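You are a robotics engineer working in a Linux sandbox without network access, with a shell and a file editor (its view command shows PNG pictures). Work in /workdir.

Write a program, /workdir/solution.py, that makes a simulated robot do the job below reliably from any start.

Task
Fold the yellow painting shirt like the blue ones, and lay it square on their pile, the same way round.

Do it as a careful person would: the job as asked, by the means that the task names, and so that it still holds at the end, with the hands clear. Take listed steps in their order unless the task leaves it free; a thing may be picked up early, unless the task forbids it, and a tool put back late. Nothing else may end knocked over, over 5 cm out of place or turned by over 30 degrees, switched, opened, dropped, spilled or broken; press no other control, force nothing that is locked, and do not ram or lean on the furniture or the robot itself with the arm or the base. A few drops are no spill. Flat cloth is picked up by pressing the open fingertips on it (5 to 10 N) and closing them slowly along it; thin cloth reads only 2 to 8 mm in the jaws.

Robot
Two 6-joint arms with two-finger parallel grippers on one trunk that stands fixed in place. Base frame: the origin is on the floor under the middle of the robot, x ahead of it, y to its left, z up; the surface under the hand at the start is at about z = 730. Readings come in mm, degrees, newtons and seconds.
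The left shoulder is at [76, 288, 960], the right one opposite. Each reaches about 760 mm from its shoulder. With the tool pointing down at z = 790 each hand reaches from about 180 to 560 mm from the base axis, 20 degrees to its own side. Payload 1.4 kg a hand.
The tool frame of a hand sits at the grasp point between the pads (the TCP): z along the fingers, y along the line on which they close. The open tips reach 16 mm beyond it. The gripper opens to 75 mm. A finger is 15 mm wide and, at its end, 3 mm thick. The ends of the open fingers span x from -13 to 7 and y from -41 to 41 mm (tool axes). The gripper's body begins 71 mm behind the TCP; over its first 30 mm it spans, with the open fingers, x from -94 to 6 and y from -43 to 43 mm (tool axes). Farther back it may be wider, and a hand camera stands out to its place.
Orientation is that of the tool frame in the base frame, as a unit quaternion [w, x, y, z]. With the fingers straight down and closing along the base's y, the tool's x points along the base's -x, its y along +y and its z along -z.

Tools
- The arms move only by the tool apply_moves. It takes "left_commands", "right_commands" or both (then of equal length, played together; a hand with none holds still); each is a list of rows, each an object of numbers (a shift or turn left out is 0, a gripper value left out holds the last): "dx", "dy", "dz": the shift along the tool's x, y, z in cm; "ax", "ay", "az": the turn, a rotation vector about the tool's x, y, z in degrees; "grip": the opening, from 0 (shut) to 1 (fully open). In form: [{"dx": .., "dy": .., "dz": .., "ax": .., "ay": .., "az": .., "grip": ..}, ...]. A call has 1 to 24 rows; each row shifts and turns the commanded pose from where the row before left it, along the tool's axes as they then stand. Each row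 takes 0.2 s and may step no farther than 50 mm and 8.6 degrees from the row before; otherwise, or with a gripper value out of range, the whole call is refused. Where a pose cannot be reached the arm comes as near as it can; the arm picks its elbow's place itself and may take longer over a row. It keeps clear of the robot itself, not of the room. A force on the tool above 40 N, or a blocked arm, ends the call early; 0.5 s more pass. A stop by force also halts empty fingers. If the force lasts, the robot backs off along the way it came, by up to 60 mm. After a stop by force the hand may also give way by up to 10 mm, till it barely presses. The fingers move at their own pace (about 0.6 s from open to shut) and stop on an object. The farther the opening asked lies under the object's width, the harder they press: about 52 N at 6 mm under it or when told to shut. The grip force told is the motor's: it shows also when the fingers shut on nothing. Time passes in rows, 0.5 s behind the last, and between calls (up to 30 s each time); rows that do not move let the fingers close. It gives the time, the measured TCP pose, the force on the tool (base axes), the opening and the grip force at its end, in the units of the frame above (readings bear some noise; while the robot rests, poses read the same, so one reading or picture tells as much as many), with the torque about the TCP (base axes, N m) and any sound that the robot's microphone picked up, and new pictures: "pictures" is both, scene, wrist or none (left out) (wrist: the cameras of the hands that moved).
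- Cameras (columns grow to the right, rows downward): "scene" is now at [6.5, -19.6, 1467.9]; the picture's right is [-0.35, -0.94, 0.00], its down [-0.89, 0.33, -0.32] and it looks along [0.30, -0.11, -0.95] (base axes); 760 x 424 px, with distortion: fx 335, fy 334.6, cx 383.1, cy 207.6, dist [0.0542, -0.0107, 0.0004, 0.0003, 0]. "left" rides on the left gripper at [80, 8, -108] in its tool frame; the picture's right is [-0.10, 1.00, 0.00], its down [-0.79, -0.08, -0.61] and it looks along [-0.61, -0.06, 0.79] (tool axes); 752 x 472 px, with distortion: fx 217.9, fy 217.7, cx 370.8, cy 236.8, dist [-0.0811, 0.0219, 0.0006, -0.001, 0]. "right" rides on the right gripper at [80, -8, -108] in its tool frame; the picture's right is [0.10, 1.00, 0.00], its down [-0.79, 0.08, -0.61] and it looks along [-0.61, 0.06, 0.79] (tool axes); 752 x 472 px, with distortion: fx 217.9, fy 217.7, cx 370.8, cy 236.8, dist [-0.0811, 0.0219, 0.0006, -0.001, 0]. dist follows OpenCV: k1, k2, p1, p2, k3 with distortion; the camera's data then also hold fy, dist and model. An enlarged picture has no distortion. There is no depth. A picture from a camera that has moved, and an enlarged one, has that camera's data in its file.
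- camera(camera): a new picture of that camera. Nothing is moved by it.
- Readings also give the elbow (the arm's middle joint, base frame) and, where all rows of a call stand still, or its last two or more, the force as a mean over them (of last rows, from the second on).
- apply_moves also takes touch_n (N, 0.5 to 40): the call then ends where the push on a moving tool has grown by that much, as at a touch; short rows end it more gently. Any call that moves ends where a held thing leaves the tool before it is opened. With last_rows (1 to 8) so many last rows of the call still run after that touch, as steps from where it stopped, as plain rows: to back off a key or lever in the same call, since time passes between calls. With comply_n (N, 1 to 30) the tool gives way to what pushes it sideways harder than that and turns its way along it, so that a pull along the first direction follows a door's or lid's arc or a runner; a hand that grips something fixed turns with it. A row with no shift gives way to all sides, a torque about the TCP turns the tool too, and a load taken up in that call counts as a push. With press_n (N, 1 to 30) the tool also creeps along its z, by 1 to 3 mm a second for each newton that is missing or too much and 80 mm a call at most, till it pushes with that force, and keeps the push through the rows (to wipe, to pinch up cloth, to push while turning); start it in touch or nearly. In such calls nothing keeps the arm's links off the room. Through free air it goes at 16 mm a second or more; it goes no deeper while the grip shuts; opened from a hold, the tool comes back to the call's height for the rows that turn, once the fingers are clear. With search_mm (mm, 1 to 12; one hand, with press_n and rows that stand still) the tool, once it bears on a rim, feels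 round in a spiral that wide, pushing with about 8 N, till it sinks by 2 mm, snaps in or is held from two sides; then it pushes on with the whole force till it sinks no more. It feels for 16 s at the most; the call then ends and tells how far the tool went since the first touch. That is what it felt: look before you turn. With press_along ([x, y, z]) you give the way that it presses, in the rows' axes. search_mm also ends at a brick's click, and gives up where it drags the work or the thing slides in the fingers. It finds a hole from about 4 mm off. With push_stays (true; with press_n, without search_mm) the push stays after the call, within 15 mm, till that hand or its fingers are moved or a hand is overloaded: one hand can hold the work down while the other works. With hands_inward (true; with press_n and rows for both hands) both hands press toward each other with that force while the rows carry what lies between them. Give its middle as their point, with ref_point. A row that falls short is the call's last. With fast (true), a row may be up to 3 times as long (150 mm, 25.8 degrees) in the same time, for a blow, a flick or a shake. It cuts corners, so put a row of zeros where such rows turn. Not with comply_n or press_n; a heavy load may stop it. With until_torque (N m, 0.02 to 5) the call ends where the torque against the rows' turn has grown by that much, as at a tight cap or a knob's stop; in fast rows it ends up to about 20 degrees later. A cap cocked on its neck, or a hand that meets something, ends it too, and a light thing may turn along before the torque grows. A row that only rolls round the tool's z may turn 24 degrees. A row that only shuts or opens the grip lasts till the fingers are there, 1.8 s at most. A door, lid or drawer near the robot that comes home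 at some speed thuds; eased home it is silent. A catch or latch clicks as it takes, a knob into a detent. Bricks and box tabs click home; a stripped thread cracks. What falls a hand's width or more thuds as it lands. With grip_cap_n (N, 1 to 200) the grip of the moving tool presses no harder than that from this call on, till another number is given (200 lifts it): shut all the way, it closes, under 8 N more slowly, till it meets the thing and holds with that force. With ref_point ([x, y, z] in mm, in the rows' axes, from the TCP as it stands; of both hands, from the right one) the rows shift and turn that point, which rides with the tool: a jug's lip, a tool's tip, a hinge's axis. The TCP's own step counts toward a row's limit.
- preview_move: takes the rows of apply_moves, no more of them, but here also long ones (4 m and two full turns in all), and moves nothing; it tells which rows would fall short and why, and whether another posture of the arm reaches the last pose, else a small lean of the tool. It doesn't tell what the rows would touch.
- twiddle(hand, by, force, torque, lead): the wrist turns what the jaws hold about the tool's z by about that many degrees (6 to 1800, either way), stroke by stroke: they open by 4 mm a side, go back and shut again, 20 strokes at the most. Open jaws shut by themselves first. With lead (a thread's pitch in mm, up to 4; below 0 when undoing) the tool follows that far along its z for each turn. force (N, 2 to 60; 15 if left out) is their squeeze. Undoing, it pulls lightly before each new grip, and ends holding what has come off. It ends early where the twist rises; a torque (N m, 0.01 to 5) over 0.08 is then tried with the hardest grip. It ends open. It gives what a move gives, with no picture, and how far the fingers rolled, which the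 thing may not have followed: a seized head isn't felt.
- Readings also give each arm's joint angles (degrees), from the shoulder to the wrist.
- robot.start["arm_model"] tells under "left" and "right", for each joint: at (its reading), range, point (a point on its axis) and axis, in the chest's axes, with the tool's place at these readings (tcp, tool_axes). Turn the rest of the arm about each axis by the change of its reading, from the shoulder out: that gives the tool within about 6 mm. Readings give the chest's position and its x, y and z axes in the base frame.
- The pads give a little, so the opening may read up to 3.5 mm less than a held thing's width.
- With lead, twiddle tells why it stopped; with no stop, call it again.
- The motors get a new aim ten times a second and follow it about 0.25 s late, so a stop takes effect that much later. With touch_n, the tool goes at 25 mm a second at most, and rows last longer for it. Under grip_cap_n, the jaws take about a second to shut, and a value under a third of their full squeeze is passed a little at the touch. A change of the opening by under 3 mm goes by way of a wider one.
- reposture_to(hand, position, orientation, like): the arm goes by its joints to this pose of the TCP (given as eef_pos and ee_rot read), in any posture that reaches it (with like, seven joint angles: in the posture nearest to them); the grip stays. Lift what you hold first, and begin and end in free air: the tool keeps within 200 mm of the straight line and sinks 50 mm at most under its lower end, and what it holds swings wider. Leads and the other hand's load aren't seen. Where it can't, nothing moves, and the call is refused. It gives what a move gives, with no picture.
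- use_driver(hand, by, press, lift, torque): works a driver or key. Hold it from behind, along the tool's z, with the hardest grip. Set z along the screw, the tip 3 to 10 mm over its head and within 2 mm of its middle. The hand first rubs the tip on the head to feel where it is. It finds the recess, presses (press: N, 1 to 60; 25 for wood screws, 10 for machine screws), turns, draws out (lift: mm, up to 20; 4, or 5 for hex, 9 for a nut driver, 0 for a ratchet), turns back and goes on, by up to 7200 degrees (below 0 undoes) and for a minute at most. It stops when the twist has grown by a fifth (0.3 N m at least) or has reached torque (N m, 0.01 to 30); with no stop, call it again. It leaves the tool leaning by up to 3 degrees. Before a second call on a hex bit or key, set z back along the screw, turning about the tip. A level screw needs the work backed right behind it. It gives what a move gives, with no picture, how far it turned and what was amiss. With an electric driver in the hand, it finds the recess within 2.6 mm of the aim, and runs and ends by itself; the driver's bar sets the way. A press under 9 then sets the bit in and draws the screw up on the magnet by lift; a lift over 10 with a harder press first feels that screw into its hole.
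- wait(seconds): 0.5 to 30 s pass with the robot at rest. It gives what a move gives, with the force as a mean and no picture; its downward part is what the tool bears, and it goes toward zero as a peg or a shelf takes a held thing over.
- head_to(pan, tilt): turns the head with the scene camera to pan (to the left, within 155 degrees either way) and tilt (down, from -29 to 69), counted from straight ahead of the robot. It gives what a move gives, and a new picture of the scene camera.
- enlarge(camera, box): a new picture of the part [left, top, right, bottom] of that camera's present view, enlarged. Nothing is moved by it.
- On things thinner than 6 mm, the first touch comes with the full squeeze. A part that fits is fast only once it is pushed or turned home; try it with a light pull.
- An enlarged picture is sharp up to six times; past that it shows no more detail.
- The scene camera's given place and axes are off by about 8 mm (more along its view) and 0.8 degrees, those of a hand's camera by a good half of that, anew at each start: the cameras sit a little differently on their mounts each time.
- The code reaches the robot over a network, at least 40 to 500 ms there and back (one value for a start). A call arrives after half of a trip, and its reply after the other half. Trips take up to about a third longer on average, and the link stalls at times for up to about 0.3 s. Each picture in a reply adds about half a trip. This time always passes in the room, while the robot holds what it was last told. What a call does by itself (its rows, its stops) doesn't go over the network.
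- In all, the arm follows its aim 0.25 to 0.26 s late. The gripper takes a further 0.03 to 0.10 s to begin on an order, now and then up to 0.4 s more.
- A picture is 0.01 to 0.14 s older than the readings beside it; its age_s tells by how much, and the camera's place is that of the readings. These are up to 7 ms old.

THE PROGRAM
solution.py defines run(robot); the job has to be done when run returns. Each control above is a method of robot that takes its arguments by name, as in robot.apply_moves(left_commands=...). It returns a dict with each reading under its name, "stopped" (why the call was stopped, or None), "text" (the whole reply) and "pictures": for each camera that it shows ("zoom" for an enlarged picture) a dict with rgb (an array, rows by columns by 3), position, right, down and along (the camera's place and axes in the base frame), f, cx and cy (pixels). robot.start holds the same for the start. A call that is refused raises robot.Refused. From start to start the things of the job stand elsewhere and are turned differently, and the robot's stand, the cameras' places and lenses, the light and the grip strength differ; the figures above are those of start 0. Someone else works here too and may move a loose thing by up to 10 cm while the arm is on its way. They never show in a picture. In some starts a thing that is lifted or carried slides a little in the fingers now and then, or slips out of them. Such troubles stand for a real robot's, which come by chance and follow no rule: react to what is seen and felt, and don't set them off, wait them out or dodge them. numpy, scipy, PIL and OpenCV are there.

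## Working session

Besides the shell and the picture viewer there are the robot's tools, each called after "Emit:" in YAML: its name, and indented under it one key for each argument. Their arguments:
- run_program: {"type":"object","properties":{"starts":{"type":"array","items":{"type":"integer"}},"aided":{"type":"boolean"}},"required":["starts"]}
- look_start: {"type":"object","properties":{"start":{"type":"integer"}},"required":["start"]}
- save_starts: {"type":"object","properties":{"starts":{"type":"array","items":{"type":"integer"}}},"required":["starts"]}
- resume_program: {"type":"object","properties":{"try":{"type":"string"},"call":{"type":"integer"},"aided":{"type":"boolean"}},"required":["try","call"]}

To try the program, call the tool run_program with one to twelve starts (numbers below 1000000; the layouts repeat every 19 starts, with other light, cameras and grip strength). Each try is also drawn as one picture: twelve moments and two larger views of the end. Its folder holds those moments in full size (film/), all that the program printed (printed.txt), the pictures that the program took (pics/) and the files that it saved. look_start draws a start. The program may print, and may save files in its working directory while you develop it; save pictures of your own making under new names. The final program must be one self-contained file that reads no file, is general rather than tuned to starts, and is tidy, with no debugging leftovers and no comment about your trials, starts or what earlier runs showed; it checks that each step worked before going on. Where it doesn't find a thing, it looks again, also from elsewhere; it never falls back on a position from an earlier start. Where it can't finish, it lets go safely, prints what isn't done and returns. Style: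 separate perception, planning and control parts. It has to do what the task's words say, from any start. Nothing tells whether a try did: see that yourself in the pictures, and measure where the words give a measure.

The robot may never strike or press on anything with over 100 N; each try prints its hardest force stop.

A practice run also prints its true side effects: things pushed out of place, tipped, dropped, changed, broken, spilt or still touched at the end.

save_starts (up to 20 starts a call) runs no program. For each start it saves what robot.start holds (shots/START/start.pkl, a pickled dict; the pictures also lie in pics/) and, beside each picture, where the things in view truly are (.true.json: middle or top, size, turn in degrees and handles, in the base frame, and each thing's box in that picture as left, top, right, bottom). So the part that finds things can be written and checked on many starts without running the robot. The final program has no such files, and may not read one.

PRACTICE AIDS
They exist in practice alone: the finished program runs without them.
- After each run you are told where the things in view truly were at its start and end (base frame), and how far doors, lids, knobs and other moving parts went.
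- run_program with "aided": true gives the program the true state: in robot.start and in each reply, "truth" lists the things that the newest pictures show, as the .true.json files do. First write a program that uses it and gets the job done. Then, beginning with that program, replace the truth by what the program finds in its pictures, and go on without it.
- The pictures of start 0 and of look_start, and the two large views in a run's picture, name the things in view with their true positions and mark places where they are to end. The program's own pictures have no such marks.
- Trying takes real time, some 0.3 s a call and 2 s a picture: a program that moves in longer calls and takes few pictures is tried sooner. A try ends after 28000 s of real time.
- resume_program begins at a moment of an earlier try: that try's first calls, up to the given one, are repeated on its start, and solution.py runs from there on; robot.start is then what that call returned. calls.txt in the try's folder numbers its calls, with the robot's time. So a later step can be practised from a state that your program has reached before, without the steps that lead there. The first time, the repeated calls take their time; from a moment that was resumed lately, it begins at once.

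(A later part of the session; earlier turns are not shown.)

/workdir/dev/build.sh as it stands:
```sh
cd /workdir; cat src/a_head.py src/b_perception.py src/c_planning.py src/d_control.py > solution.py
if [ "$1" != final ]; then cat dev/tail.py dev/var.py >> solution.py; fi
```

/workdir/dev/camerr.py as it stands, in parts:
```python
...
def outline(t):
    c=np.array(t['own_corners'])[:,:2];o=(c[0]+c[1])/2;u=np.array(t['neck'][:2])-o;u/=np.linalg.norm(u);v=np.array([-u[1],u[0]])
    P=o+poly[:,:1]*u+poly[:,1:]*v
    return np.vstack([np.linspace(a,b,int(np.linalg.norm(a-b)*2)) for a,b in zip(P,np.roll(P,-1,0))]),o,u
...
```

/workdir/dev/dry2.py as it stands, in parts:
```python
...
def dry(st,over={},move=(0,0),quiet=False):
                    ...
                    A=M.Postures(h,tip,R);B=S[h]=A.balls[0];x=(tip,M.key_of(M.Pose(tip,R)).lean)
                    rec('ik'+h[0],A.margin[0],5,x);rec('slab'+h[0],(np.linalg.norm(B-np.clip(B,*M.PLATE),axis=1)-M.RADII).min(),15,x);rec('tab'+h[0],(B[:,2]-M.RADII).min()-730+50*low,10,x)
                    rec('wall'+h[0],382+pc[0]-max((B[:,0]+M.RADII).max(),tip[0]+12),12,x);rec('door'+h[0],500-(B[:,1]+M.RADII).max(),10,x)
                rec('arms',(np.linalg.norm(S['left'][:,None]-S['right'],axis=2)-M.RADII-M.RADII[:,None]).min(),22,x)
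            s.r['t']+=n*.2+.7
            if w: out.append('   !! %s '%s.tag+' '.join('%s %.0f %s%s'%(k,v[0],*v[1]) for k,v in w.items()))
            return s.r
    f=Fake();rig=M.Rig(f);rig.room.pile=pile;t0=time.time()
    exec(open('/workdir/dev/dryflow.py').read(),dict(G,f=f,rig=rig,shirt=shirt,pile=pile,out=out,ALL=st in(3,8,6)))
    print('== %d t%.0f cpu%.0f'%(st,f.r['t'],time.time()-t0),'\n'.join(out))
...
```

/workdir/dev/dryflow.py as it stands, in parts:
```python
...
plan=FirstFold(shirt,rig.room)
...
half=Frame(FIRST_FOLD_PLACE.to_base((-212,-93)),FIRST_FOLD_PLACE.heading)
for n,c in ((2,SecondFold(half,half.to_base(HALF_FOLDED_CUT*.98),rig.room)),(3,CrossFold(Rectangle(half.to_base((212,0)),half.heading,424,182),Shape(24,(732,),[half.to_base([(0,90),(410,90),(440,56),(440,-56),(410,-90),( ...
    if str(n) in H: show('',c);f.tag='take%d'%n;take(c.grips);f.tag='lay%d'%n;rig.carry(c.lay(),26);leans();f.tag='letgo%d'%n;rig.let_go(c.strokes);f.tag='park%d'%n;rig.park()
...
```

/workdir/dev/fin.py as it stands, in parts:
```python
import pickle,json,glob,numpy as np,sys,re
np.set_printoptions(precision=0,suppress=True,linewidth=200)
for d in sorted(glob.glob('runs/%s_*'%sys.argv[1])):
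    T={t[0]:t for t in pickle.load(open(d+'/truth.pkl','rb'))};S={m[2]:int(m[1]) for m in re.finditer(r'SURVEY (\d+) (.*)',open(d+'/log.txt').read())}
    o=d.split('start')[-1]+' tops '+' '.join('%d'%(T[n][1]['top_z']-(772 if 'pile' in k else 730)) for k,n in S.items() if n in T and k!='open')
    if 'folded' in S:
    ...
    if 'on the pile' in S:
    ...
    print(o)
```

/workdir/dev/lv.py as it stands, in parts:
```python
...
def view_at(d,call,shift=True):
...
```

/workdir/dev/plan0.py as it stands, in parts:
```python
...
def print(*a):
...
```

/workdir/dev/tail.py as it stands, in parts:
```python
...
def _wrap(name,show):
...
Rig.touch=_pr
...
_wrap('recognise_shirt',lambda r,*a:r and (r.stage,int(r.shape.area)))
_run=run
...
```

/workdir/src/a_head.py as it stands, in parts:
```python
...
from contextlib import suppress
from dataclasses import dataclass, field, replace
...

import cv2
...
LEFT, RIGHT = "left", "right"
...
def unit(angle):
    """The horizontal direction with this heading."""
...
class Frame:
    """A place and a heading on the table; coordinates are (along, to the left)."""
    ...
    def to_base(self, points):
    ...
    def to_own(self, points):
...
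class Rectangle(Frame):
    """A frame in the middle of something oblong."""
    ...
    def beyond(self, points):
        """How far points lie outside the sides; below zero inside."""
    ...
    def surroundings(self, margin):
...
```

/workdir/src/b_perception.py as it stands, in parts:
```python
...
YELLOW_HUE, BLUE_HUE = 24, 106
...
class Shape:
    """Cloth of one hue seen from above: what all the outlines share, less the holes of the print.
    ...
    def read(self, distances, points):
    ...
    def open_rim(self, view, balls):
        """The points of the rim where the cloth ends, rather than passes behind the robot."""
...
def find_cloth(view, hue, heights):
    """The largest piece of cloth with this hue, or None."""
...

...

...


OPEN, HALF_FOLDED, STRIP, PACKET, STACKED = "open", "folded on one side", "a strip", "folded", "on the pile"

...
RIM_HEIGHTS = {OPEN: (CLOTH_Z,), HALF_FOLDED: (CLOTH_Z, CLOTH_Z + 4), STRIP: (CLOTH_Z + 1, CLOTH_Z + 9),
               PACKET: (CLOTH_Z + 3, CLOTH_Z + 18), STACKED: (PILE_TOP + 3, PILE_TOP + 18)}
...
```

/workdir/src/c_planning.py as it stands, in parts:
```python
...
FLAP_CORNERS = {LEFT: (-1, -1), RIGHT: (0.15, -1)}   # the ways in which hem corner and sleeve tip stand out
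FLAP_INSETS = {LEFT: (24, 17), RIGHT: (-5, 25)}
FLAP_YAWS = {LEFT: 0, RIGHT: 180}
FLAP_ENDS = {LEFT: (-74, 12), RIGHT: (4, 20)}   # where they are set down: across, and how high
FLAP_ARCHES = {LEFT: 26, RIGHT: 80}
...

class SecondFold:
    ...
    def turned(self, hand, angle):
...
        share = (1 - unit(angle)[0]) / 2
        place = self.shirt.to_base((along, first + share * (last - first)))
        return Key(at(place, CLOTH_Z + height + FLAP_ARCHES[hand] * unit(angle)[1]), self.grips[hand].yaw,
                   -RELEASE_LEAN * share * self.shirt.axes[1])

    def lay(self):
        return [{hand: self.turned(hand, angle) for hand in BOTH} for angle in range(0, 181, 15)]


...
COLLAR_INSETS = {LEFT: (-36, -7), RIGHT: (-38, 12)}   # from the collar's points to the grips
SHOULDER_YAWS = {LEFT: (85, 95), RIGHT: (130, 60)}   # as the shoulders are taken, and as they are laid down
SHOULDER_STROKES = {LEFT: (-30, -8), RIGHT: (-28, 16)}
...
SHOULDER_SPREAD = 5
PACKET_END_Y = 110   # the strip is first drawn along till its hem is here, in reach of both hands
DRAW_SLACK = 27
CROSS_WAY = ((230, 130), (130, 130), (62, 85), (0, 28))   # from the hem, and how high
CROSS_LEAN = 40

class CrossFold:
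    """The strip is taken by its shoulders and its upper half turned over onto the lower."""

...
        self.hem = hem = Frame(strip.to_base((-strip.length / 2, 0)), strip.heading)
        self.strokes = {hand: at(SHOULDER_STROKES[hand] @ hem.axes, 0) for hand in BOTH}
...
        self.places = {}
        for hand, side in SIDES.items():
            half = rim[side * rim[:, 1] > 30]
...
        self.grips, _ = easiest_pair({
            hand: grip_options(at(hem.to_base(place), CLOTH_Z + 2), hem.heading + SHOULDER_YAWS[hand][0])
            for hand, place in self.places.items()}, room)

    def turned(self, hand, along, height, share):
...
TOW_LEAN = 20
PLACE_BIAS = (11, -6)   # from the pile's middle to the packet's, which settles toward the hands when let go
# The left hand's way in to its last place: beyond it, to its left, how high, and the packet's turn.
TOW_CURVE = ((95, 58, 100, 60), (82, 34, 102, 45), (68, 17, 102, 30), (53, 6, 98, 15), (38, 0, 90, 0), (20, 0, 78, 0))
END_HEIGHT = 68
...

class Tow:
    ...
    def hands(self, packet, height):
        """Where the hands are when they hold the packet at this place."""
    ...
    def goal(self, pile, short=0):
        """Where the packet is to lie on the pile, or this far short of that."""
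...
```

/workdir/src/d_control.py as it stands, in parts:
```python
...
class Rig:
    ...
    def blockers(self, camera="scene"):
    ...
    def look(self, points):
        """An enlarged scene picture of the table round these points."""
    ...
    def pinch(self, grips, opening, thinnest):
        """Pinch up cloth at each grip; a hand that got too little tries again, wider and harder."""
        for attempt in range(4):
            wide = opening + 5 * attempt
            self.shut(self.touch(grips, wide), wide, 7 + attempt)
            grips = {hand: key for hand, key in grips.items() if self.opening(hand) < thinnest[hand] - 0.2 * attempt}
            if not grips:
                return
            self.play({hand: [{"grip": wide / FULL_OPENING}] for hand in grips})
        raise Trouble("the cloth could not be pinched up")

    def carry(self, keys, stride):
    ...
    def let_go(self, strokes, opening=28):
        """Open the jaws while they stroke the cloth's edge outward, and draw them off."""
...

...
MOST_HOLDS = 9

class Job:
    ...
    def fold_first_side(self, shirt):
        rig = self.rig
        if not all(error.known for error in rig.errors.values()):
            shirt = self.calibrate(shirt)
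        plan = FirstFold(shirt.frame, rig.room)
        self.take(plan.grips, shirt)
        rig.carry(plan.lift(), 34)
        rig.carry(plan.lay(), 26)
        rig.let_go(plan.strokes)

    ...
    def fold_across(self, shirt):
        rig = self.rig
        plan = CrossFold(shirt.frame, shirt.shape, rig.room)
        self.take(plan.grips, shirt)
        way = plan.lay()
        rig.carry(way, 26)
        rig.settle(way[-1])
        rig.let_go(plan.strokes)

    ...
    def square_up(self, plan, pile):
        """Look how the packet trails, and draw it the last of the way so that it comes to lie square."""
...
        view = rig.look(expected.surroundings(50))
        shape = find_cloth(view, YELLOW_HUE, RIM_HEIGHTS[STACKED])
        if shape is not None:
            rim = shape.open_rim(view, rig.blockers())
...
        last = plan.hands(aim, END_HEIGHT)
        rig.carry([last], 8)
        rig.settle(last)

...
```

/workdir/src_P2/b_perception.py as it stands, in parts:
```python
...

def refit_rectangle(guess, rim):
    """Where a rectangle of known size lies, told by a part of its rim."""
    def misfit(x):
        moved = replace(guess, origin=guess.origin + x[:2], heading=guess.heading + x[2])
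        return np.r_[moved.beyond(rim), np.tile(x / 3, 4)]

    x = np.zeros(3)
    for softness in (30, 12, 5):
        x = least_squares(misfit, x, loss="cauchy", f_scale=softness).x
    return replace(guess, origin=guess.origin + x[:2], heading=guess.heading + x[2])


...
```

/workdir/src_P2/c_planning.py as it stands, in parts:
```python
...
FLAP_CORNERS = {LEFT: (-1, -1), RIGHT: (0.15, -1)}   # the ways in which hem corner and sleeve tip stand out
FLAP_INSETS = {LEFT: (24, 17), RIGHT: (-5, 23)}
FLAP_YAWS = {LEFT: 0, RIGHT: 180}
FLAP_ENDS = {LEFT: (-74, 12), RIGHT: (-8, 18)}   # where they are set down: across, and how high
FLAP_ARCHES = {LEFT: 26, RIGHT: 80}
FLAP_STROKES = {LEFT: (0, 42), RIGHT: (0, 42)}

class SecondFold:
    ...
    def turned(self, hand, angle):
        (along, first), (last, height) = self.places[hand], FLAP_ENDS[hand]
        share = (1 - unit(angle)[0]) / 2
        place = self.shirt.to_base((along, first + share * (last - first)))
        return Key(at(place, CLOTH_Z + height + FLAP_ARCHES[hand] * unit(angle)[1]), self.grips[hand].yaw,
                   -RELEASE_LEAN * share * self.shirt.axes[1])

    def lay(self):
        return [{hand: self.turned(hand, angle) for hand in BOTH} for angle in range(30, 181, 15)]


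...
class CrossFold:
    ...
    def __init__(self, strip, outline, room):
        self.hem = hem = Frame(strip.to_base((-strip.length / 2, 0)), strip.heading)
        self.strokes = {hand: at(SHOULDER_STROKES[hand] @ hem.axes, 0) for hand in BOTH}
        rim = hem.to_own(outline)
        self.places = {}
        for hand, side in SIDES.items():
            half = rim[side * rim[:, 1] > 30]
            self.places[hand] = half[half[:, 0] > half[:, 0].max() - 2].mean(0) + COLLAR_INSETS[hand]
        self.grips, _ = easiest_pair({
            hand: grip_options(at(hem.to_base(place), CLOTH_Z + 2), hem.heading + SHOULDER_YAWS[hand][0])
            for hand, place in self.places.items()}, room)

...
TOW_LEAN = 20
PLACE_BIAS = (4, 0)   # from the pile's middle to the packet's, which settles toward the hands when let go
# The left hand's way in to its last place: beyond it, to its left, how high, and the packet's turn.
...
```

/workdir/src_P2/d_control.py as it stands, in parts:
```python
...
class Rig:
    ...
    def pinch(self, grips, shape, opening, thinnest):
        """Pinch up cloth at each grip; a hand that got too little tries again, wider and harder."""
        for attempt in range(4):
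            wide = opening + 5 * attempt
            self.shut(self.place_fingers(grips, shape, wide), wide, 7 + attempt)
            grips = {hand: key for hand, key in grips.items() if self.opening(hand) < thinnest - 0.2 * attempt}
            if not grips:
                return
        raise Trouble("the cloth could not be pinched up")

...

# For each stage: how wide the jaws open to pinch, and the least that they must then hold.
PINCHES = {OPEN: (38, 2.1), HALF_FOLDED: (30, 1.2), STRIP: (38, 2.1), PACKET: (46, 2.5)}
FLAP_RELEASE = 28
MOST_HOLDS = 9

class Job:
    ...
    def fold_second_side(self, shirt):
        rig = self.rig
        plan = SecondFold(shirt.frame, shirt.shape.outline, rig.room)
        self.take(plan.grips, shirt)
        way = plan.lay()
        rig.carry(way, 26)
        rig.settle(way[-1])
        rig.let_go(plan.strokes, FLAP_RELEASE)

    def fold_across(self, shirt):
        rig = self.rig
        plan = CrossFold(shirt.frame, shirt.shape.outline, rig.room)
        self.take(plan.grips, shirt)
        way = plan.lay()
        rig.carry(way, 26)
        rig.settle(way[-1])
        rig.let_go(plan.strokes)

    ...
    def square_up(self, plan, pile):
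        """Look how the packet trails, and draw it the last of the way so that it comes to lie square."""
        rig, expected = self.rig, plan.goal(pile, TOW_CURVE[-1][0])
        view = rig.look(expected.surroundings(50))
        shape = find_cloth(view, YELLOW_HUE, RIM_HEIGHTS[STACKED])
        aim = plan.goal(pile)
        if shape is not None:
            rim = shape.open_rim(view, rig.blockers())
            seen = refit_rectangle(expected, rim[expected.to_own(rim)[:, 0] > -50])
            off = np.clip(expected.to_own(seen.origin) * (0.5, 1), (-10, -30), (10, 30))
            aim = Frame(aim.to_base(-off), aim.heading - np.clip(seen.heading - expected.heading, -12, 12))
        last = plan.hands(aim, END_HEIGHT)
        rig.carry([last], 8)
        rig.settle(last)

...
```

```bash
cd /workdir; python3 - <<'E'
def sub(s,a,b,new):
    i=s.index(a);j=s.index(b,i) if b else len(s);return s[:i]+new+s[j:]
def rep(s,a,b):
    assert a in s,a
    return s.replace(a,b)
p='src/b_perception.py';s=open(p).read()
s=sub(s,'def refit_rectangle','OPEN, HALF_FOLDED, STRIP','''def fit_trailing(guess, rim):
    """How a packet that is held by its near end trails, told by a part of its rim: along, to the left, and turned."""
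    def cost(along, left, turn):
        moved = replace(guess, origin=guess.to_base((along, left)), heading=guess.heading + turn)
        off_hands = left - 0.4 * guess.length * unit(turn)[1]
        return (np.log1p((moved.beyond(rim) / 8) ** 2).sum() / 3
                + (along / 8) ** 2 + (off_hands / 8) ** 2 + (turn / 6) ** 2)

    return np.array(min(product(range(-20, 21, 4), range(-26, 27, 2), range(-15, 16)), key=lambda way: cost(*way)))


''')
open(p,'w').write(s)
p='src/a_head.py';s=open(p).read()
s=rep(s,'field, replace\n','field, replace\nfrom itertools import product\n')
open(p,'w').write(s)

p='src/c_planning.py';s=open(p).read()
s=rep(s,'RIGHT: (-8, 18)}','RIGHT: (4, 20)}')
s=rep(s,'FLAP_STROKES = {LEFT: (0, 42), RIGHT: (0, 42)}','FLAP_STROKES = {LEFT: (0, 55), RIGHT: (0, 70)}\nFLAP_REACHES = {LEFT: -158, RIGHT: -256}   # where they lie, across, when the cloth is drawn smooth')
s=rep(s,'RIGHT: (-5, 23)}','RIGHT: (-5, 25)}')
s=rep(s,'''        (along, first), (last, height) = self.places[hand], FLAP_ENDS[hand]
''','''        along, (last, height) = self.places[hand][0], FLAP_ENDS[hand]
        first = FLAP_REACHES[hand] + FLAP_INSETS[hand][1]
''')
s=rep(s,'for angle in range(30, 181, 15)]','for angle in range(0, 181, 15)]')
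s=rep(s,'(70, 85), (10, 28))','(62, 85), (0, 28))')
s=rep(s,'''class CrossFold:
    """The strip is taken by its shoulders and its upper half turned over onto the lower."""

    def __init__(self, strip, outline, room):''','''class CrossFold:
    """The strip is taken by its shoulders and its upper half turned over onto the lower."""

    def __init__(self, strip, shape, room):''')
s=rep(s,'rim = hem.to_own(outline)','rim = hem.to_own(shape.outline)')
s=rep(s,'''            self.places[hand] = half[half[:, 0] > half[:, 0].max() - 2].mean(0) + COLLAR_INSETS[hand]
''','''            collar_point = half[half[:, 0] > half[:, 0].max() - 2].mean(0)
            inward = collar_point + COLLAR_INSETS[hand] - np.outer(range(30), (0, side))
            self.places[hand] = inward[np.argmax(shape.beyond(hem.to_base(inward)) < -SHOULDER_MARGIN)]
''')
s=rep(s,'SHOULDER_SPREAD = 5','SHOULDER_MARGIN = 17   # the least cloth round a grip\nSHOULDER_SPREAD = 5')
s=rep(s,'PLACE_BIAS = (4, 0)','PLACE_BIAS = (11, -6)')
s=rep(s,'END_HEIGHT = 68','END_HEIGHT = 68\nTRAILS_SHORT = 8   # how far the packet lies short of its place at the end of that way')
open(p,'w').write(s)

p='src/d_control.py';s=open(p).read()
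s=rep(s,'CrossFold(shirt.frame, shirt.shape.outline,','CrossFold(shirt.frame, shirt.shape,')
s=rep(s,'''# For each stage: how wide the jaws open to pinch, and the least that they must then hold.
PINCHES = {OPEN: (38, 2.1), HALF_FOLDED: (30, 1.2), STRIP: (38, 2.1), PACKET: (46, 2.5)}
FLAP_RELEASE = 28
''','''# For each stage: how wide the jaws open to pinch, and the least that each hand must then hold.
PINCHES = {OPEN: (40, {LEFT: 2.6, RIGHT: 2.1}), HALF_FOLDED: (30, {LEFT: 1.2, RIGHT: 1.2}),
           STRIP: (38, {LEFT: 2.1, RIGHT: 2.1}), PACKET: (46, {LEFT: 3.4, RIGHT: 3.4})}
''')
s=rep(s,'< thinnest - 0.2','< thinnest[hand] - 0.2')
s=rep(s,'rig.let_go(plan.strokes, FLAP_RELEASE)','rig.let_go(plan.strokes)')
s=sub(s,'        rig, expected = self.rig, plan.goal','        rig.carry([last], 8)','''        rig, expected, aim = self.rig, plan.goal(pile, TRAILS_SHORT), plan.goal(pile)
        view = rig.look(expected.surroundings(50))
        shape = find_cloth(view, YELLOW_HUE, RIM_HEIGHTS[STACKED])
        if shape is not None:
            rim = shape.open_rim(view, rig.blockers())
            off = fit_trailing(expected, rim[expected.to_own(rim)[:, 0] > -50]) * (0.6, 1, 0.7)
            aim = Frame(aim.to_base(-off[:2]), aim.heading - off[2])
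        last = plan.hands(aim, END_HEIGHT)
''')
open(p,'w').write(s)
p='dev/tail.py';s=open(p).read()
s=sub(s,"_wrap('refit_rectangle'","_wrap('recognise_shirt'","_wrap('fit_trailing',lambda r,g,rim:'%s n%d %s'%(r,len(rim),(g.origin,round(g.heading,1),round(g.length),round(g.width))))\n")
open(p,'w').write(s)
p='dev/dryflow.py';s=open(p).read()
s=rep(s,"half.to_base([(0,90),(440,56),(440,-56),(0,-90)])","Shape(24,(732,),[half.to_base([(0,90),(410,90),(440,56),(440,-56),(410,-90),(0,-90)])])")
open(p,'w').write(s)
E
cat > dev/var.py <<'E'
_A={}
_B=dict(SHOULDER_STROKES={'left':(-45,-10),'right':(-44,24)})
_C=dict(SHOULDER_STROKES={'left':(-45,-10),'right':(-44,24)},COLLAR_INSETS={'left':(-36,-7),'right':(-36,17)},SHOULDER_YAWS={'left':(85,95),'right':(125,75)})
_VARIANTS={0:_A,1:_B,4:_C,5:_A,6:_B,9:_C,12:_B,13:_A,14:_C,17:_A,18:_B,3:_C}
E
sh dev/build.sh; H=234 sh dev/dryall.sh "6" "13"; cd dev; python3 - <<'E'
from lv import *
import time
d='/workdir/runs/023_start79';v=view_at(d,74);sh=M.find_cloth(v,24,M.RIM_HEIGHTS[M.STACKED]);g=M.Rectangle(np.array([362,-484.]),.5,206,186);rim=sh.outline[::4]
t=time.time();print(M.fit_trailing(g,rim[g.to_own(rim)[:,0]>-50]),time.time()-t)
E
```

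```text
== 6 t80 cpu24 A587 [24, 16] |  (370 -97 [0 0])(248 83 [0 0]) [-19   2][-5 13] |  (418 -12 [39 -8])(525 41 [15 13]) [ -5 -56][39 12] | T (436 -22 [ 33 -13])(574 46 [17 17]) [ -1 -73][ 38 -13] [ -8 -70][ 38 -13]
   !! last ikl 5 [ 232. -423.  809.][ -8. -70.]
   !! letgo4 ikl 3 [ 222. -423.  809.][-12. -69.]
== 13 t79 cpu23 A1014 [16, 24] |  (370 -97 [0 0])(248 83 [0 0]) [-19   2][-5 13] |  (418 -12 [39 -8])(525 41 [15 13]) [ -5 -56][39 12] | T (436 -22 [ 33 -13])(574 46 [17 17]) [  1 -35][ 1 -1] [ -8 -36][-5  5]
[8 8 8] 0.48416996002197266
```

Emit:
run_program:
  starts: [95,96,98,99,81,82,85,69,70,90,93,94]
  aided: true

```text
start 95: the program ran to its end; ended at 168 s after 83 calls; force stops 0; side effects: none; picture: runs/024_start95/film.png
truly, at the start (base frame, mm): yellow painting shirt middle [406.0, -83.0, 732.0], its own corners (two of the hem, then the upper outer ends) [[167.0, 73.0, 732.0], [182.0, -260.0, 732.0], [532.0, -330.0, 733.0], [509.0, 174.0, 733.0]], the middle of its top edge [609.0, -74.0, 732.0], 100% lying open; folded painting shirt middle [308.0, -483.0, 761.0], turned -89.0 degrees; folded painting shirt middle [306.0, -480.0, 740.0], turned -91.0 degrees
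truly, at the end (base frame, mm): yellow painting shirt middle [298.0, -478.0, 783.0], its own corners (two of the hem, then the upper outer ends) [[397.0, -434.0, 781.0], [400.0, -499.0, 782.0], [340.0, -449.0, 793.0], [286.0, -437.0, 780.0]], the middle of its top edge [402.0, -484.0, 782.0], 27% lying open; folded painting shirt middle [308.0, -483.0, 761.0], turned -89.0 degrees; folded painting shirt middle [306.0, -480.0, 740.0], turned -91.0 degrees; door lever middle [-11.0, 501.0, 1021.0], turned to -0.0 degrees (shut 0.0, open 40.0)
truly, parts that move: door lever turns from 0 (shut) to 40 (open) degrees: -0 at the start, -0 to -0 on the way, -0 at the end
Done: the shirt lies folded on the pile.

start 96: the program ran to its end; ended at 178 s after 84 calls; force stops 0; side effects: none; picture: runs/024_start96/film.png
truly, at the start (base frame, mm): yellow painting shirt middle [416.0, 81.0, 732.0], its own corners (two of the hem, then the upper outer ends) [[196.0, 262.0, 732.0], [174.0, -70.0, 732.0], [514.0, -179.0, 733.0], [547.0, 325.0, 733.0]], the middle of its top edge [619.0, 67.0, 732.0], 100% lying open; folded painting shirt middle [308.0, -383.0, 761.0], turned -89.0 degrees; folded painting shirt middle [306.0, -380.0, 740.0], turned -91.0 degrees
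truly, at the end (base frame, mm): yellow painting shirt middle [299.0, -387.0, 785.0], its own corners (two of the hem, then the upper outer ends) [[404.0, -364.0, 781.0], [362.0, -397.0, 780.0], [349.0, -359.0, 793.0], [253.0, -372.0, 780.0]], the middle of its top edge [409.0, -377.0, 789.0], 26% lying open; folded painting shirt middle [308.0, -383.0, 761.0], turned -89.0 degrees; folded painting shirt middle [306.0, -380.0, 740.0], turned -91.0 degrees
truly, parts that move: door lever turns from 0 (shut) to 40 (open) degrees: -0 at the start, -0 to -0 on the way, -0 at the end
Done: the shirt lies folded on the pile.

start 98: the program ran to its end; ended at 158 s after 83 calls; force stops 0; side effects: none; picture: runs/024_start98/film.png
truly, at the start (base frame, mm): yellow painting shirt middle [490.0, 10.0, 732.0], its own corners (two of the hem, then the upper outer ends) [[261.0, 180.0, 732.0], [256.0, -153.0, 732.0], [601.0, -244.0, 733.0], [608.0, 260.0, 733.0]], the middle of its top edge [693.0, 7.0, 732.0], 100% lying open; folded painting shirt middle [358.0, -483.0, 761.0], turned -89.0 degrees; folded painting shirt middle [356.0, -480.0, 740.0], turned -91.0 degrees
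truly, at the end (base frame, mm): yellow painting shirt middle [343.0, -477.0, 784.0], its own corners (two of the hem, then the upper outer ends) [[428.0, -429.0, 782.0], [432.0, -482.0, 788.0], [391.0, -443.0, 783.0], [354.0, -491.0, 780.0]], the middle of its top edge [451.0, -483.0, 773.0], 29% lying open; folded painting shirt middle [358.0, -483.0, 761.0], turned -89.0 degrees; folded painting shirt middle [356.0, -480.0, 740.0], turned -91.0 degrees
truly, parts that move: door lever turns from 0 (shut) to 40 (open) degrees: -0 at the start, -0 to -0 on the way, -0 at the end
Done: the shirt lies folded on the pile.

start 99: the program ran to its end; ended at 181 s after 89 calls; force stops 0; side effects: none; picture: runs/024_start99/film.png
truly, at the start (base frame, mm): yellow painting shirt middle [440.0, 7.0, 732.0], its own corners (two of the hem, then the upper outer ends) [[201.0, 162.0, 732.0], [217.0, -170.0, 732.0], [567.0, -239.0, 732.0], [542.0, 265.0, 733.0]], the middle of its top edge [643.0, 17.0, 732.0], 100% lying open; folded painting shirt middle [308.0, -483.0, 761.0], turned -89.0 degrees; folded painting shirt middle [306.0, -480.0, 740.0], turned -91.0 degrees
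truly, at the end (base frame, mm): yellow painting shirt middle [295.0, -481.0, 784.0], its own corners (two of the hem, then the upper outer ends) [[395.0, -442.0, 783.0], [389.0, -496.0, 779.0], [340.0, -461.0, 783.0], [276.0, -446.0, 786.0]], the middle of its top edge [405.0, -472.0, 778.0], 28% lying open; folded painting shirt middle [308.0, -483.0, 761.0], turned -89.0 degrees; folded painting shirt middle [306.0, -480.0, 740.0], turned -91.0 degrees
truly, parts that move: door lever turns from 0 (shut) to 40 (open) degrees: -0 at the start, -0 to -0 on the way, -0 at the end
Done: the shirt lies folded on the pile.

start 81: the program ran to its end; ended at 177 s after 90 calls; force stops 0; side effects: none; picture: runs/024_start81/film.png
truly, at the start (base frame, mm): yellow painting shirt middle [488.0, 107.0, 732.0], its own corners (two of the hem, then the upper outer ends) [[242.0, 251.0, 732.0], [274.0, -80.0, 732.0], [626.0, -133.0, 733.0], [578.0, 369.0, 733.0]], the middle of its top edge [690.0, 127.0, 732.0], 100% lying open; folded painting shirt middle [408.0, -383.0, 761.0], turned -89.0 degrees; folded painting shirt middle [406.0, -380.0, 740.0], turned -91.0 degrees; door lever middle [89.0, 601.0, 1021.0], turned to -0.0 degrees (shut 0.0, open 40.0)
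truly, at the end (base frame, mm): yellow painting shirt middle [398.0, -383.0, 784.0], its own corners (two of the hem, then the upper outer ends) [[484.0, -350.0, 781.0], [492.0, -392.0, 781.0], [432.0, -340.0, 796.0], [410.0, -356.0, 776.0]], the middle of its top edge [506.0, -379.0, 777.0], 27% lying open; folded painting shirt middle [408.0, -383.0, 761.0], turned -89.0 degrees; folded painting shirt middle [406.0, -380.0, 740.0], turned -91.0 degrees
truly, parts that move: door lever turns from 0 (shut) to 40 (open) degrees: -0 at the start, -0 to -0 on the way, -0 at the end
Done: the shirt lies folded on the pile.

start 82: the program ran to its end; ended at 166 s after 89 calls; force stops 0; side effects: none; picture: runs/024_start82/film.png
truly, at the start (base frame, mm): yellow painting shirt middle [428.0, -54.0, 732.0], its own corners (two of the hem, then the upper outer ends) [[220.0, 141.0, 732.0], [177.0, -189.0, 732.0], [509.0, -319.0, 733.0], [574.0, 181.0, 733.0]], the middle of its top edge [629.0, -80.0, 732.0], 100% lying open; folded painting shirt middle [308.0, -483.0, 761.0], turned -89.0 degrees; folded painting shirt middle [306.0, -480.0, 740.0], turned -91.0 degrees
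truly, at the end (base frame, mm): yellow painting shirt middle [301.0, -480.0, 785.0], its own corners (two of the hem, then the upper outer ends) [[389.0, -406.0, 780.0], [397.0, -481.0, 779.0], [343.0, -443.0, 794.0], [289.0, -407.0, 784.0]], the middle of its top edge [406.0, -480.0, 783.0], 28% lying open; folded painting shirt middle [308.0, -483.0, 761.0], turned -89.0 degrees; folded painting shirt middle [306.0, -480.0, 740.0], turned -91.0 degrees
truly, parts that move: door lever turns from 0 (shut) to 40 (open) degrees: -0 at the start, -0 to -0 on the way, -0 at the end
Done: the shirt lies folded on the pile.

start 85: the program ran to its end; ended at 167 s after 90 calls; force stops 0; side effects: none; picture: runs/024_start85/film.png
truly, at the start (base frame, mm): yellow painting shirt middle [418.0, 93.0, 732.0], its own corners (two of the hem, then the upper outer ends) [[198.0, 274.0, 732.0], [177.0, -58.0, 732.0], [517.0, -166.0, 733.0], [548.0, 338.0, 733.0]], the middle of its top edge [621.0, 81.0, 732.0], 100% lying open; folded painting shirt middle [308.0, -383.0, 761.0], turned -89.0 degrees; folded painting shirt middle [306.0, -380.0, 740.0], turned -91.0 degrees
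truly, at the end (base frame, mm): yellow painting shirt middle [294.0, -386.0, 784.0], its own corners (two of the hem, then the upper outer ends) [[385.0, -314.0, 777.0], [386.0, -384.0, 780.0], [341.0, -355.0, 794.0], [333.0, -366.0, 778.0]], the middle of its top edge [399.0, -387.0, 775.0], 28% lying open; folded painting shirt middle [308.0, -383.0, 761.0], turned -89.0 degrees; folded painting shirt middle [306.0, -380.0, 740.0], turned -91.0 degrees
truly, parts that move: door lever turns from 0 (shut) to 40 (open) degrees: -0 at the start, -0 to -0 on the way, -0 at the end
Done: the shirt lies folded on the pile.

start 69: the program ran to its end; ended at 170 s after 89 calls; force stops 0; side effects: none; picture: runs/024_start69/film.png
truly, at the start (base frame, mm): yellow painting shirt middle [443.0, -54.0, 732.0], its own corners (two of the hem, then the upper outer ends) [[187.0, 71.0, 732.0], [243.0, -257.0, 732.0], [599.0, -283.0, 733.0], [513.0, 214.0, 733.0]], the middle of its top edge [643.0, -20.0, 732.0], 100% lying open; folded painting shirt middle [358.0, -483.0, 761.0], turned -89.0 degrees; folded painting shirt middle [356.0, -480.0, 740.0], turned -91.0 degrees
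truly, at the end (base frame, mm): yellow painting shirt middle [347.0, -482.0, 783.0], its own corners (two of the hem, then the upper outer ends) [[430.0, -422.0, 783.0], [433.0, -482.0, 784.0], [411.0, -456.0, 787.0], [353.0, -504.0, 786.0]], the middle of its top edge [461.0, -489.0, 773.0], 30% lying open; door lever middle [39.0, 501.0, 1021.0], turned to -0.0 degrees (shut 0.0, open 40.0); folded painting shirt middle [358.0, -483.0, 761.0], turned -89.0 degrees; folded painting shirt middle [356.0, -480.0, 740.0], turned -91.0 degrees
truly, parts that move: door lever turns from 0 (shut) to 40 (open) degrees: -0 at the start, -0 to -0 on the way, -0 at the end
Done: the shirt lies folded on the pile.

start 70: the program ran to its end; ended at 174 s after 83 calls; force stops 0; side effects: none; picture: runs/024_start70/film.png
truly, at the start (base frame, mm): yellow painting shirt middle [414.0, 172.0, 732.0], its own corners (two of the hem, then the upper outer ends) [[190.0, 347.0, 732.0], [176.0, 15.0, 732.0], [519.0, -85.0, 733.0], [539.0, 419.0, 733.0]], the middle of its top edge [617.0, 163.0, 732.0], 100% lying open; folded painting shirt middle [308.0, -333.0, 761.0], turned -89.0 degrees; folded painting shirt middle [306.0, -330.0, 740.0], turned -91.0 degrees
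truly, at the end (base frame, mm): yellow painting shirt middle [292.0, -334.0, 784.0], its own corners (two of the hem, then the upper outer ends) [[378.0, -295.0, 789.0], [384.0, -343.0, 784.0], [337.0, -293.0, 787.0], [286.0, -326.0, 777.0]], the middle of its top edge [404.0, -331.0, 776.0], 27% lying open; folded painting shirt middle [308.0, -333.0, 761.0], turned -89.0 degrees; folded painting shirt middle [306.0, -330.0, 740.0], turned -91.0 degrees
truly, parts that move: door lever turns from 0 (shut) to 40 (open) degrees: -0 at the start, -0 to -0 on the way, -0 at the end
Done: the shirt lies folded on the pile.

start 90: the program ran to its end; ended at 197 s after 96 calls; force stops 0; side effects: none; picture: runs/024_start90/film.png
truly, at the start (base frame, mm): yellow painting shirt middle [470.0, 62.0, 732.0], its own corners (two of the hem, then the upper outer ends) [[217.0, 193.0, 732.0], [265.0, -136.0, 732.0], [620.0, -171.0, 733.0], [547.0, 328.0, 733.0]], the middle of its top edge [671.0, 91.0, 732.0], 100% lying open; folded painting shirt middle [358.0, -383.0, 761.0], turned -89.0 degrees; folded painting shirt middle [356.0, -380.0, 740.0], turned -91.0 degrees
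truly, at the end (base frame, mm): yellow painting shirt middle [337.0, -376.0, 784.0], its own corners (two of the hem, then the upper outer ends) [[414.0, -336.0, 781.0], [417.0, -360.0, 781.0], [379.0, -326.0, 788.0], [318.0, -394.0, 781.0]], the middle of its top edge [460.0, -379.0, 773.0], 28% lying open; folded painting shirt middle [357.0, -383.0, 761.0], turned -89.0 degrees; folded painting shirt middle [356.0, -380.0, 740.0], turned -91.0 degrees
truly, parts that move: door lever turns from 0 (shut) to 40 (open) degrees: -0 at the start, -0 to -0 on the way, -0 at the end
Done: the shirt lies folded on the pile.

start 93: the program ran to its end; ended at 171 s after 83 calls; force stops 0; side effects: none; picture: runs/024_start93/film.png
truly, at the start (base frame, mm): yellow painting shirt middle [460.0, 155.0, 732.0], its own corners (two of the hem, then the upper outer ends) [[240.0, 336.0, 732.0], [219.0, 4.0, 732.0], [559.0, -104.0, 733.0], [591.0, 400.0, 733.0]], the middle of its top edge [663.0, 143.0, 732.0], 100% lying open; folded painting shirt middle [358.0, -333.0, 761.0], turned -89.0 degrees; folded painting shirt middle [356.0, -330.0, 740.0], turned -91.0 degrees
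truly, at the end (base frame, mm): yellow painting shirt middle [343.0, -339.0, 782.0], its own corners (two of the hem, then the upper outer ends) [[438.0, -294.0, 781.0], [448.0, -343.0, 786.0], [378.0, -300.0, 788.0], [364.0, -307.0, 779.0]], the middle of its top edge [448.0, -354.0, 791.0], 28% lying open; folded painting shirt middle [358.0, -333.0, 761.0], turned -89.0 degrees; folded painting shirt middle [356.0, -330.0, 740.0], turned -91.0 degrees
truly, parts that move: door lever turns from 0 (shut) to 40 (open) degrees: -0 at the start, -0 to -0 on the way, -0 at the end
Done: the shirt lies folded on the pile.

start 94: the program ran to its end; ended at 171 s after 81 calls; force stops 0; side effects: none; picture: runs/024_start94/film.png
truly, at the start (base frame, mm): yellow painting shirt middle [480.0, 33.0, 732.0], its own corners (two of the hem, then the upper outer ends) [[263.0, 219.0, 732.0], [235.0, -113.0, 732.0], [573.0, -228.0, 733.0], [616.0, 275.0, 733.0]], the middle of its top edge [682.0, 16.0, 732.0], 100% lying open; folded painting shirt middle [358.0, -433.0, 761.0], turned -89.0 degrees; folded painting shirt middle [356.0, -430.0, 740.0], turned -91.0 degrees
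truly, at the end (base frame, mm): yellow painting shirt middle [344.0, -430.0, 785.0], its own corners (two of the hem, then the upper outer ends) [[435.0, -389.0, 780.0], [439.0, -443.0, 779.0], [390.0, -397.0, 793.0], [318.0, -420.0, 776.0]], the middle of its top edge [453.0, -427.0, 773.0], 27% lying open; folded painting shirt middle [358.0, -433.0, 761.0], turned -89.0 degrees; folded painting shirt middle [356.0, -430.0, 740.0], turned -91.0 degrees
truly, parts that move: door lever turns from 0 (shut) to 40 (open) degrees: -0 at the start, -0 to -0 on the way, -0 at the end
Done: the shirt lies folded on the pile.
```

```bash
cd /workdir; cat > dev/all.sh <<'E'
cd /workdir; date; python3 dev/w.py $1 | sed 's/t2 //g' | cut -c1-200; python3 dev/z.py 4 125 250 1.15 735 $(python3 dev/st.py $1 s); cp pics/m.png pics/m2.png; python3 dev/z.py 6 135 145 1 750 $(python3 dev/st.py $1 p); cp pics/m.png pics/m1.png;  python3 dev/z.py 6 150 135 0.85 780 $(python3 dev/st.py $1 e)
E
sh dev/all.sh 024; python3 dev/fin.py 024; grep -o "fit_trailing.* n[0-9]* " runs/024*/log.txt | cut -c15-17,38-
```

```text
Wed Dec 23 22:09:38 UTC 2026
69: l3.5 r2.9, || || l2.2 r1.9, || h-97.2 427x179 l1.9 r3.2, l3.8, || h81.3 213x198 l8.3 r6.4, || h0.1 202x202 
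70: l3.8 r2.7, || || l3.0 r1.9, || h-97.1 421x176 l3.5 r4.3, || h85.4 210x189 l6.2 r6.5, || h1.9 207x191 
81: l3.4 r3.4, || || l2.0 r2.4, || h-96.3 423x179 l1.7 r3.1, l4.1, || h88.6 208x188 l6.8 r4.8, || h4.2 203x194 
82: l4.1 r4.1, || || l1.9 r3.3, || h-95.1 425x179 l0.0 r3.0, l2.2, || h89.4 208x199 l6.3 r5.2, || h3.9 200x222 
85: l4.1 r3.6, || || l1.6 r3.1, || h-96.8 425x178 l0.9 r3.4, l5.0, || h85.4 204x199 l4.7 r5.2, || h5.0 198x199 
90: l1.9 r3.4, l3.4, || || l3.0 r1.9, || h-99.4 420x166 l1.9 r3.8, l6.8, || h84.1 219x181 l6.1 r7.2, || h4.3 212x190 
93: l3.9 r3.4, || || l2.5 r1.7, || h-97.0 423x172 l2.2 r3.9, || h86.1 205x195 l6.2 r6.7, || h3.1 202x195 
94: l4.1 r3.4, || || l1.9 r2.2, || h-95.6 420x181 l2.4 r2.9, || h86.9 207x192 l6.7 r5.0, || h-0.0 199x201 
95: l3.7 r4.1, || || l2.2 r1.9, || h-95.8 423x180 l2.6 r3.0, || h87.2 207x191 l6.7 r5.5, || h-0.4 201x200 
96: l3.6 r3.5, || || l2.1 r2.0, || h-97.2 425x176 l2.5 r2.9, || h86.4 199x187 l7.5 r6.8, || h-3.3 201x189 
98: l2.9 r3.8, || || l2.2 r1.9, || h-99.2 427x177 l2.9 r3.2, || h83.3 210x197 l6.7 r5.1, || h0.7 199x203 
99: l4.0 r3.6, || || l2.3 r1.7, || h-95.2 423x177 l0.0 r4.0, l4.0, || h88.4 207x193 l6.6 r4.6, || h0.8 204x206 
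69 tops 24 32 40 32 p-neck 27 corners [ 88 -99] [ 72 109] [-102   91] [-105  -83] neck [103  -6] hem 73 mid [-11   1]
70 tops 26 40 43 37 p-neck 21 corners [-104  -94] [ 87 -86] [73 95] [-106   80] neck [96  2] hem 73 mid [-16  -1]
81 tops 27 38 42 35 p-neck 21 corners [-104  -79] [ 86 -92] [80 97] [-95  83] neck [98  4] hem 80 mid [-10   0]
82 tops 25 29 45 40 p-neck 18 corners [-93 -91] [ 93 -80] [ 78 121] [-99  86] neck [98  3] hem 85 mid [-7  3]
85 tops 27 31 39 36 p-neck 6 corners [-107  -84] [  85 -102] [ 70 115] [-104   72] neck [91 -4] hem 77 mid [-14  -3]
90 tops 22 27 54 45 p-neck 42 corners [-102  -82] [103 -76] [83 88] [-101   83] neck [102   4] hem 57 mid [-21   7]
93 tops 23 38 46 31 p-neck 14 corners [  76 -112] [ 75 101] [-100   72] [-97 -97] neck [ 90 -21] hem 85 mid [-15  -6]
94 tops 23 47 42 38 p-neck 18 corners [-101  -80] [ 85 -82] [ 84 100] [-99  88] neck [95  6] hem 79 mid [-14   3]
95 tops 25 33 40 33 p-neck 9 corners [ 96 -80] [ 90 107] [-97  95] [-105  -78] neck [94 -1] hem 90 mid [-10   5]
96 tops 30 40 49 35 p-neck 0 corners [  84 -104] [103  84] [-91  86] [-103  -84] neck [101   6] hem 75 mid [-9 -4]
98 tops 19 46 43 39 p-neck 22 corners [ 76 -98] [88 97] [-99  91] [-111  -78] neck [93  0] hem 72 mid [-15   6]
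99 tops 24 32 44 36 p-neck 14 corners [-103  -86] [ 89 -84] [88 93] [-106   76] neck [97 11] hem 84 mid [-13   2]
69/ [-8  0  1] n95 
70/ [0 8 2] n24 
81/ [0 8 5] n97 
82/ [-4  0  3] n85 
85/ [ 0 12  5] n41 
90/ [-8 14  7] n83 
93/ [0 6 4] n37 
94/ [0 6 5] n98 
95/ [-4 -4  2] n92 
96/ [ 0 -2 -3] n59 
98/ [-4 12  9] n94 
99/ [0 2 5] n88 
```

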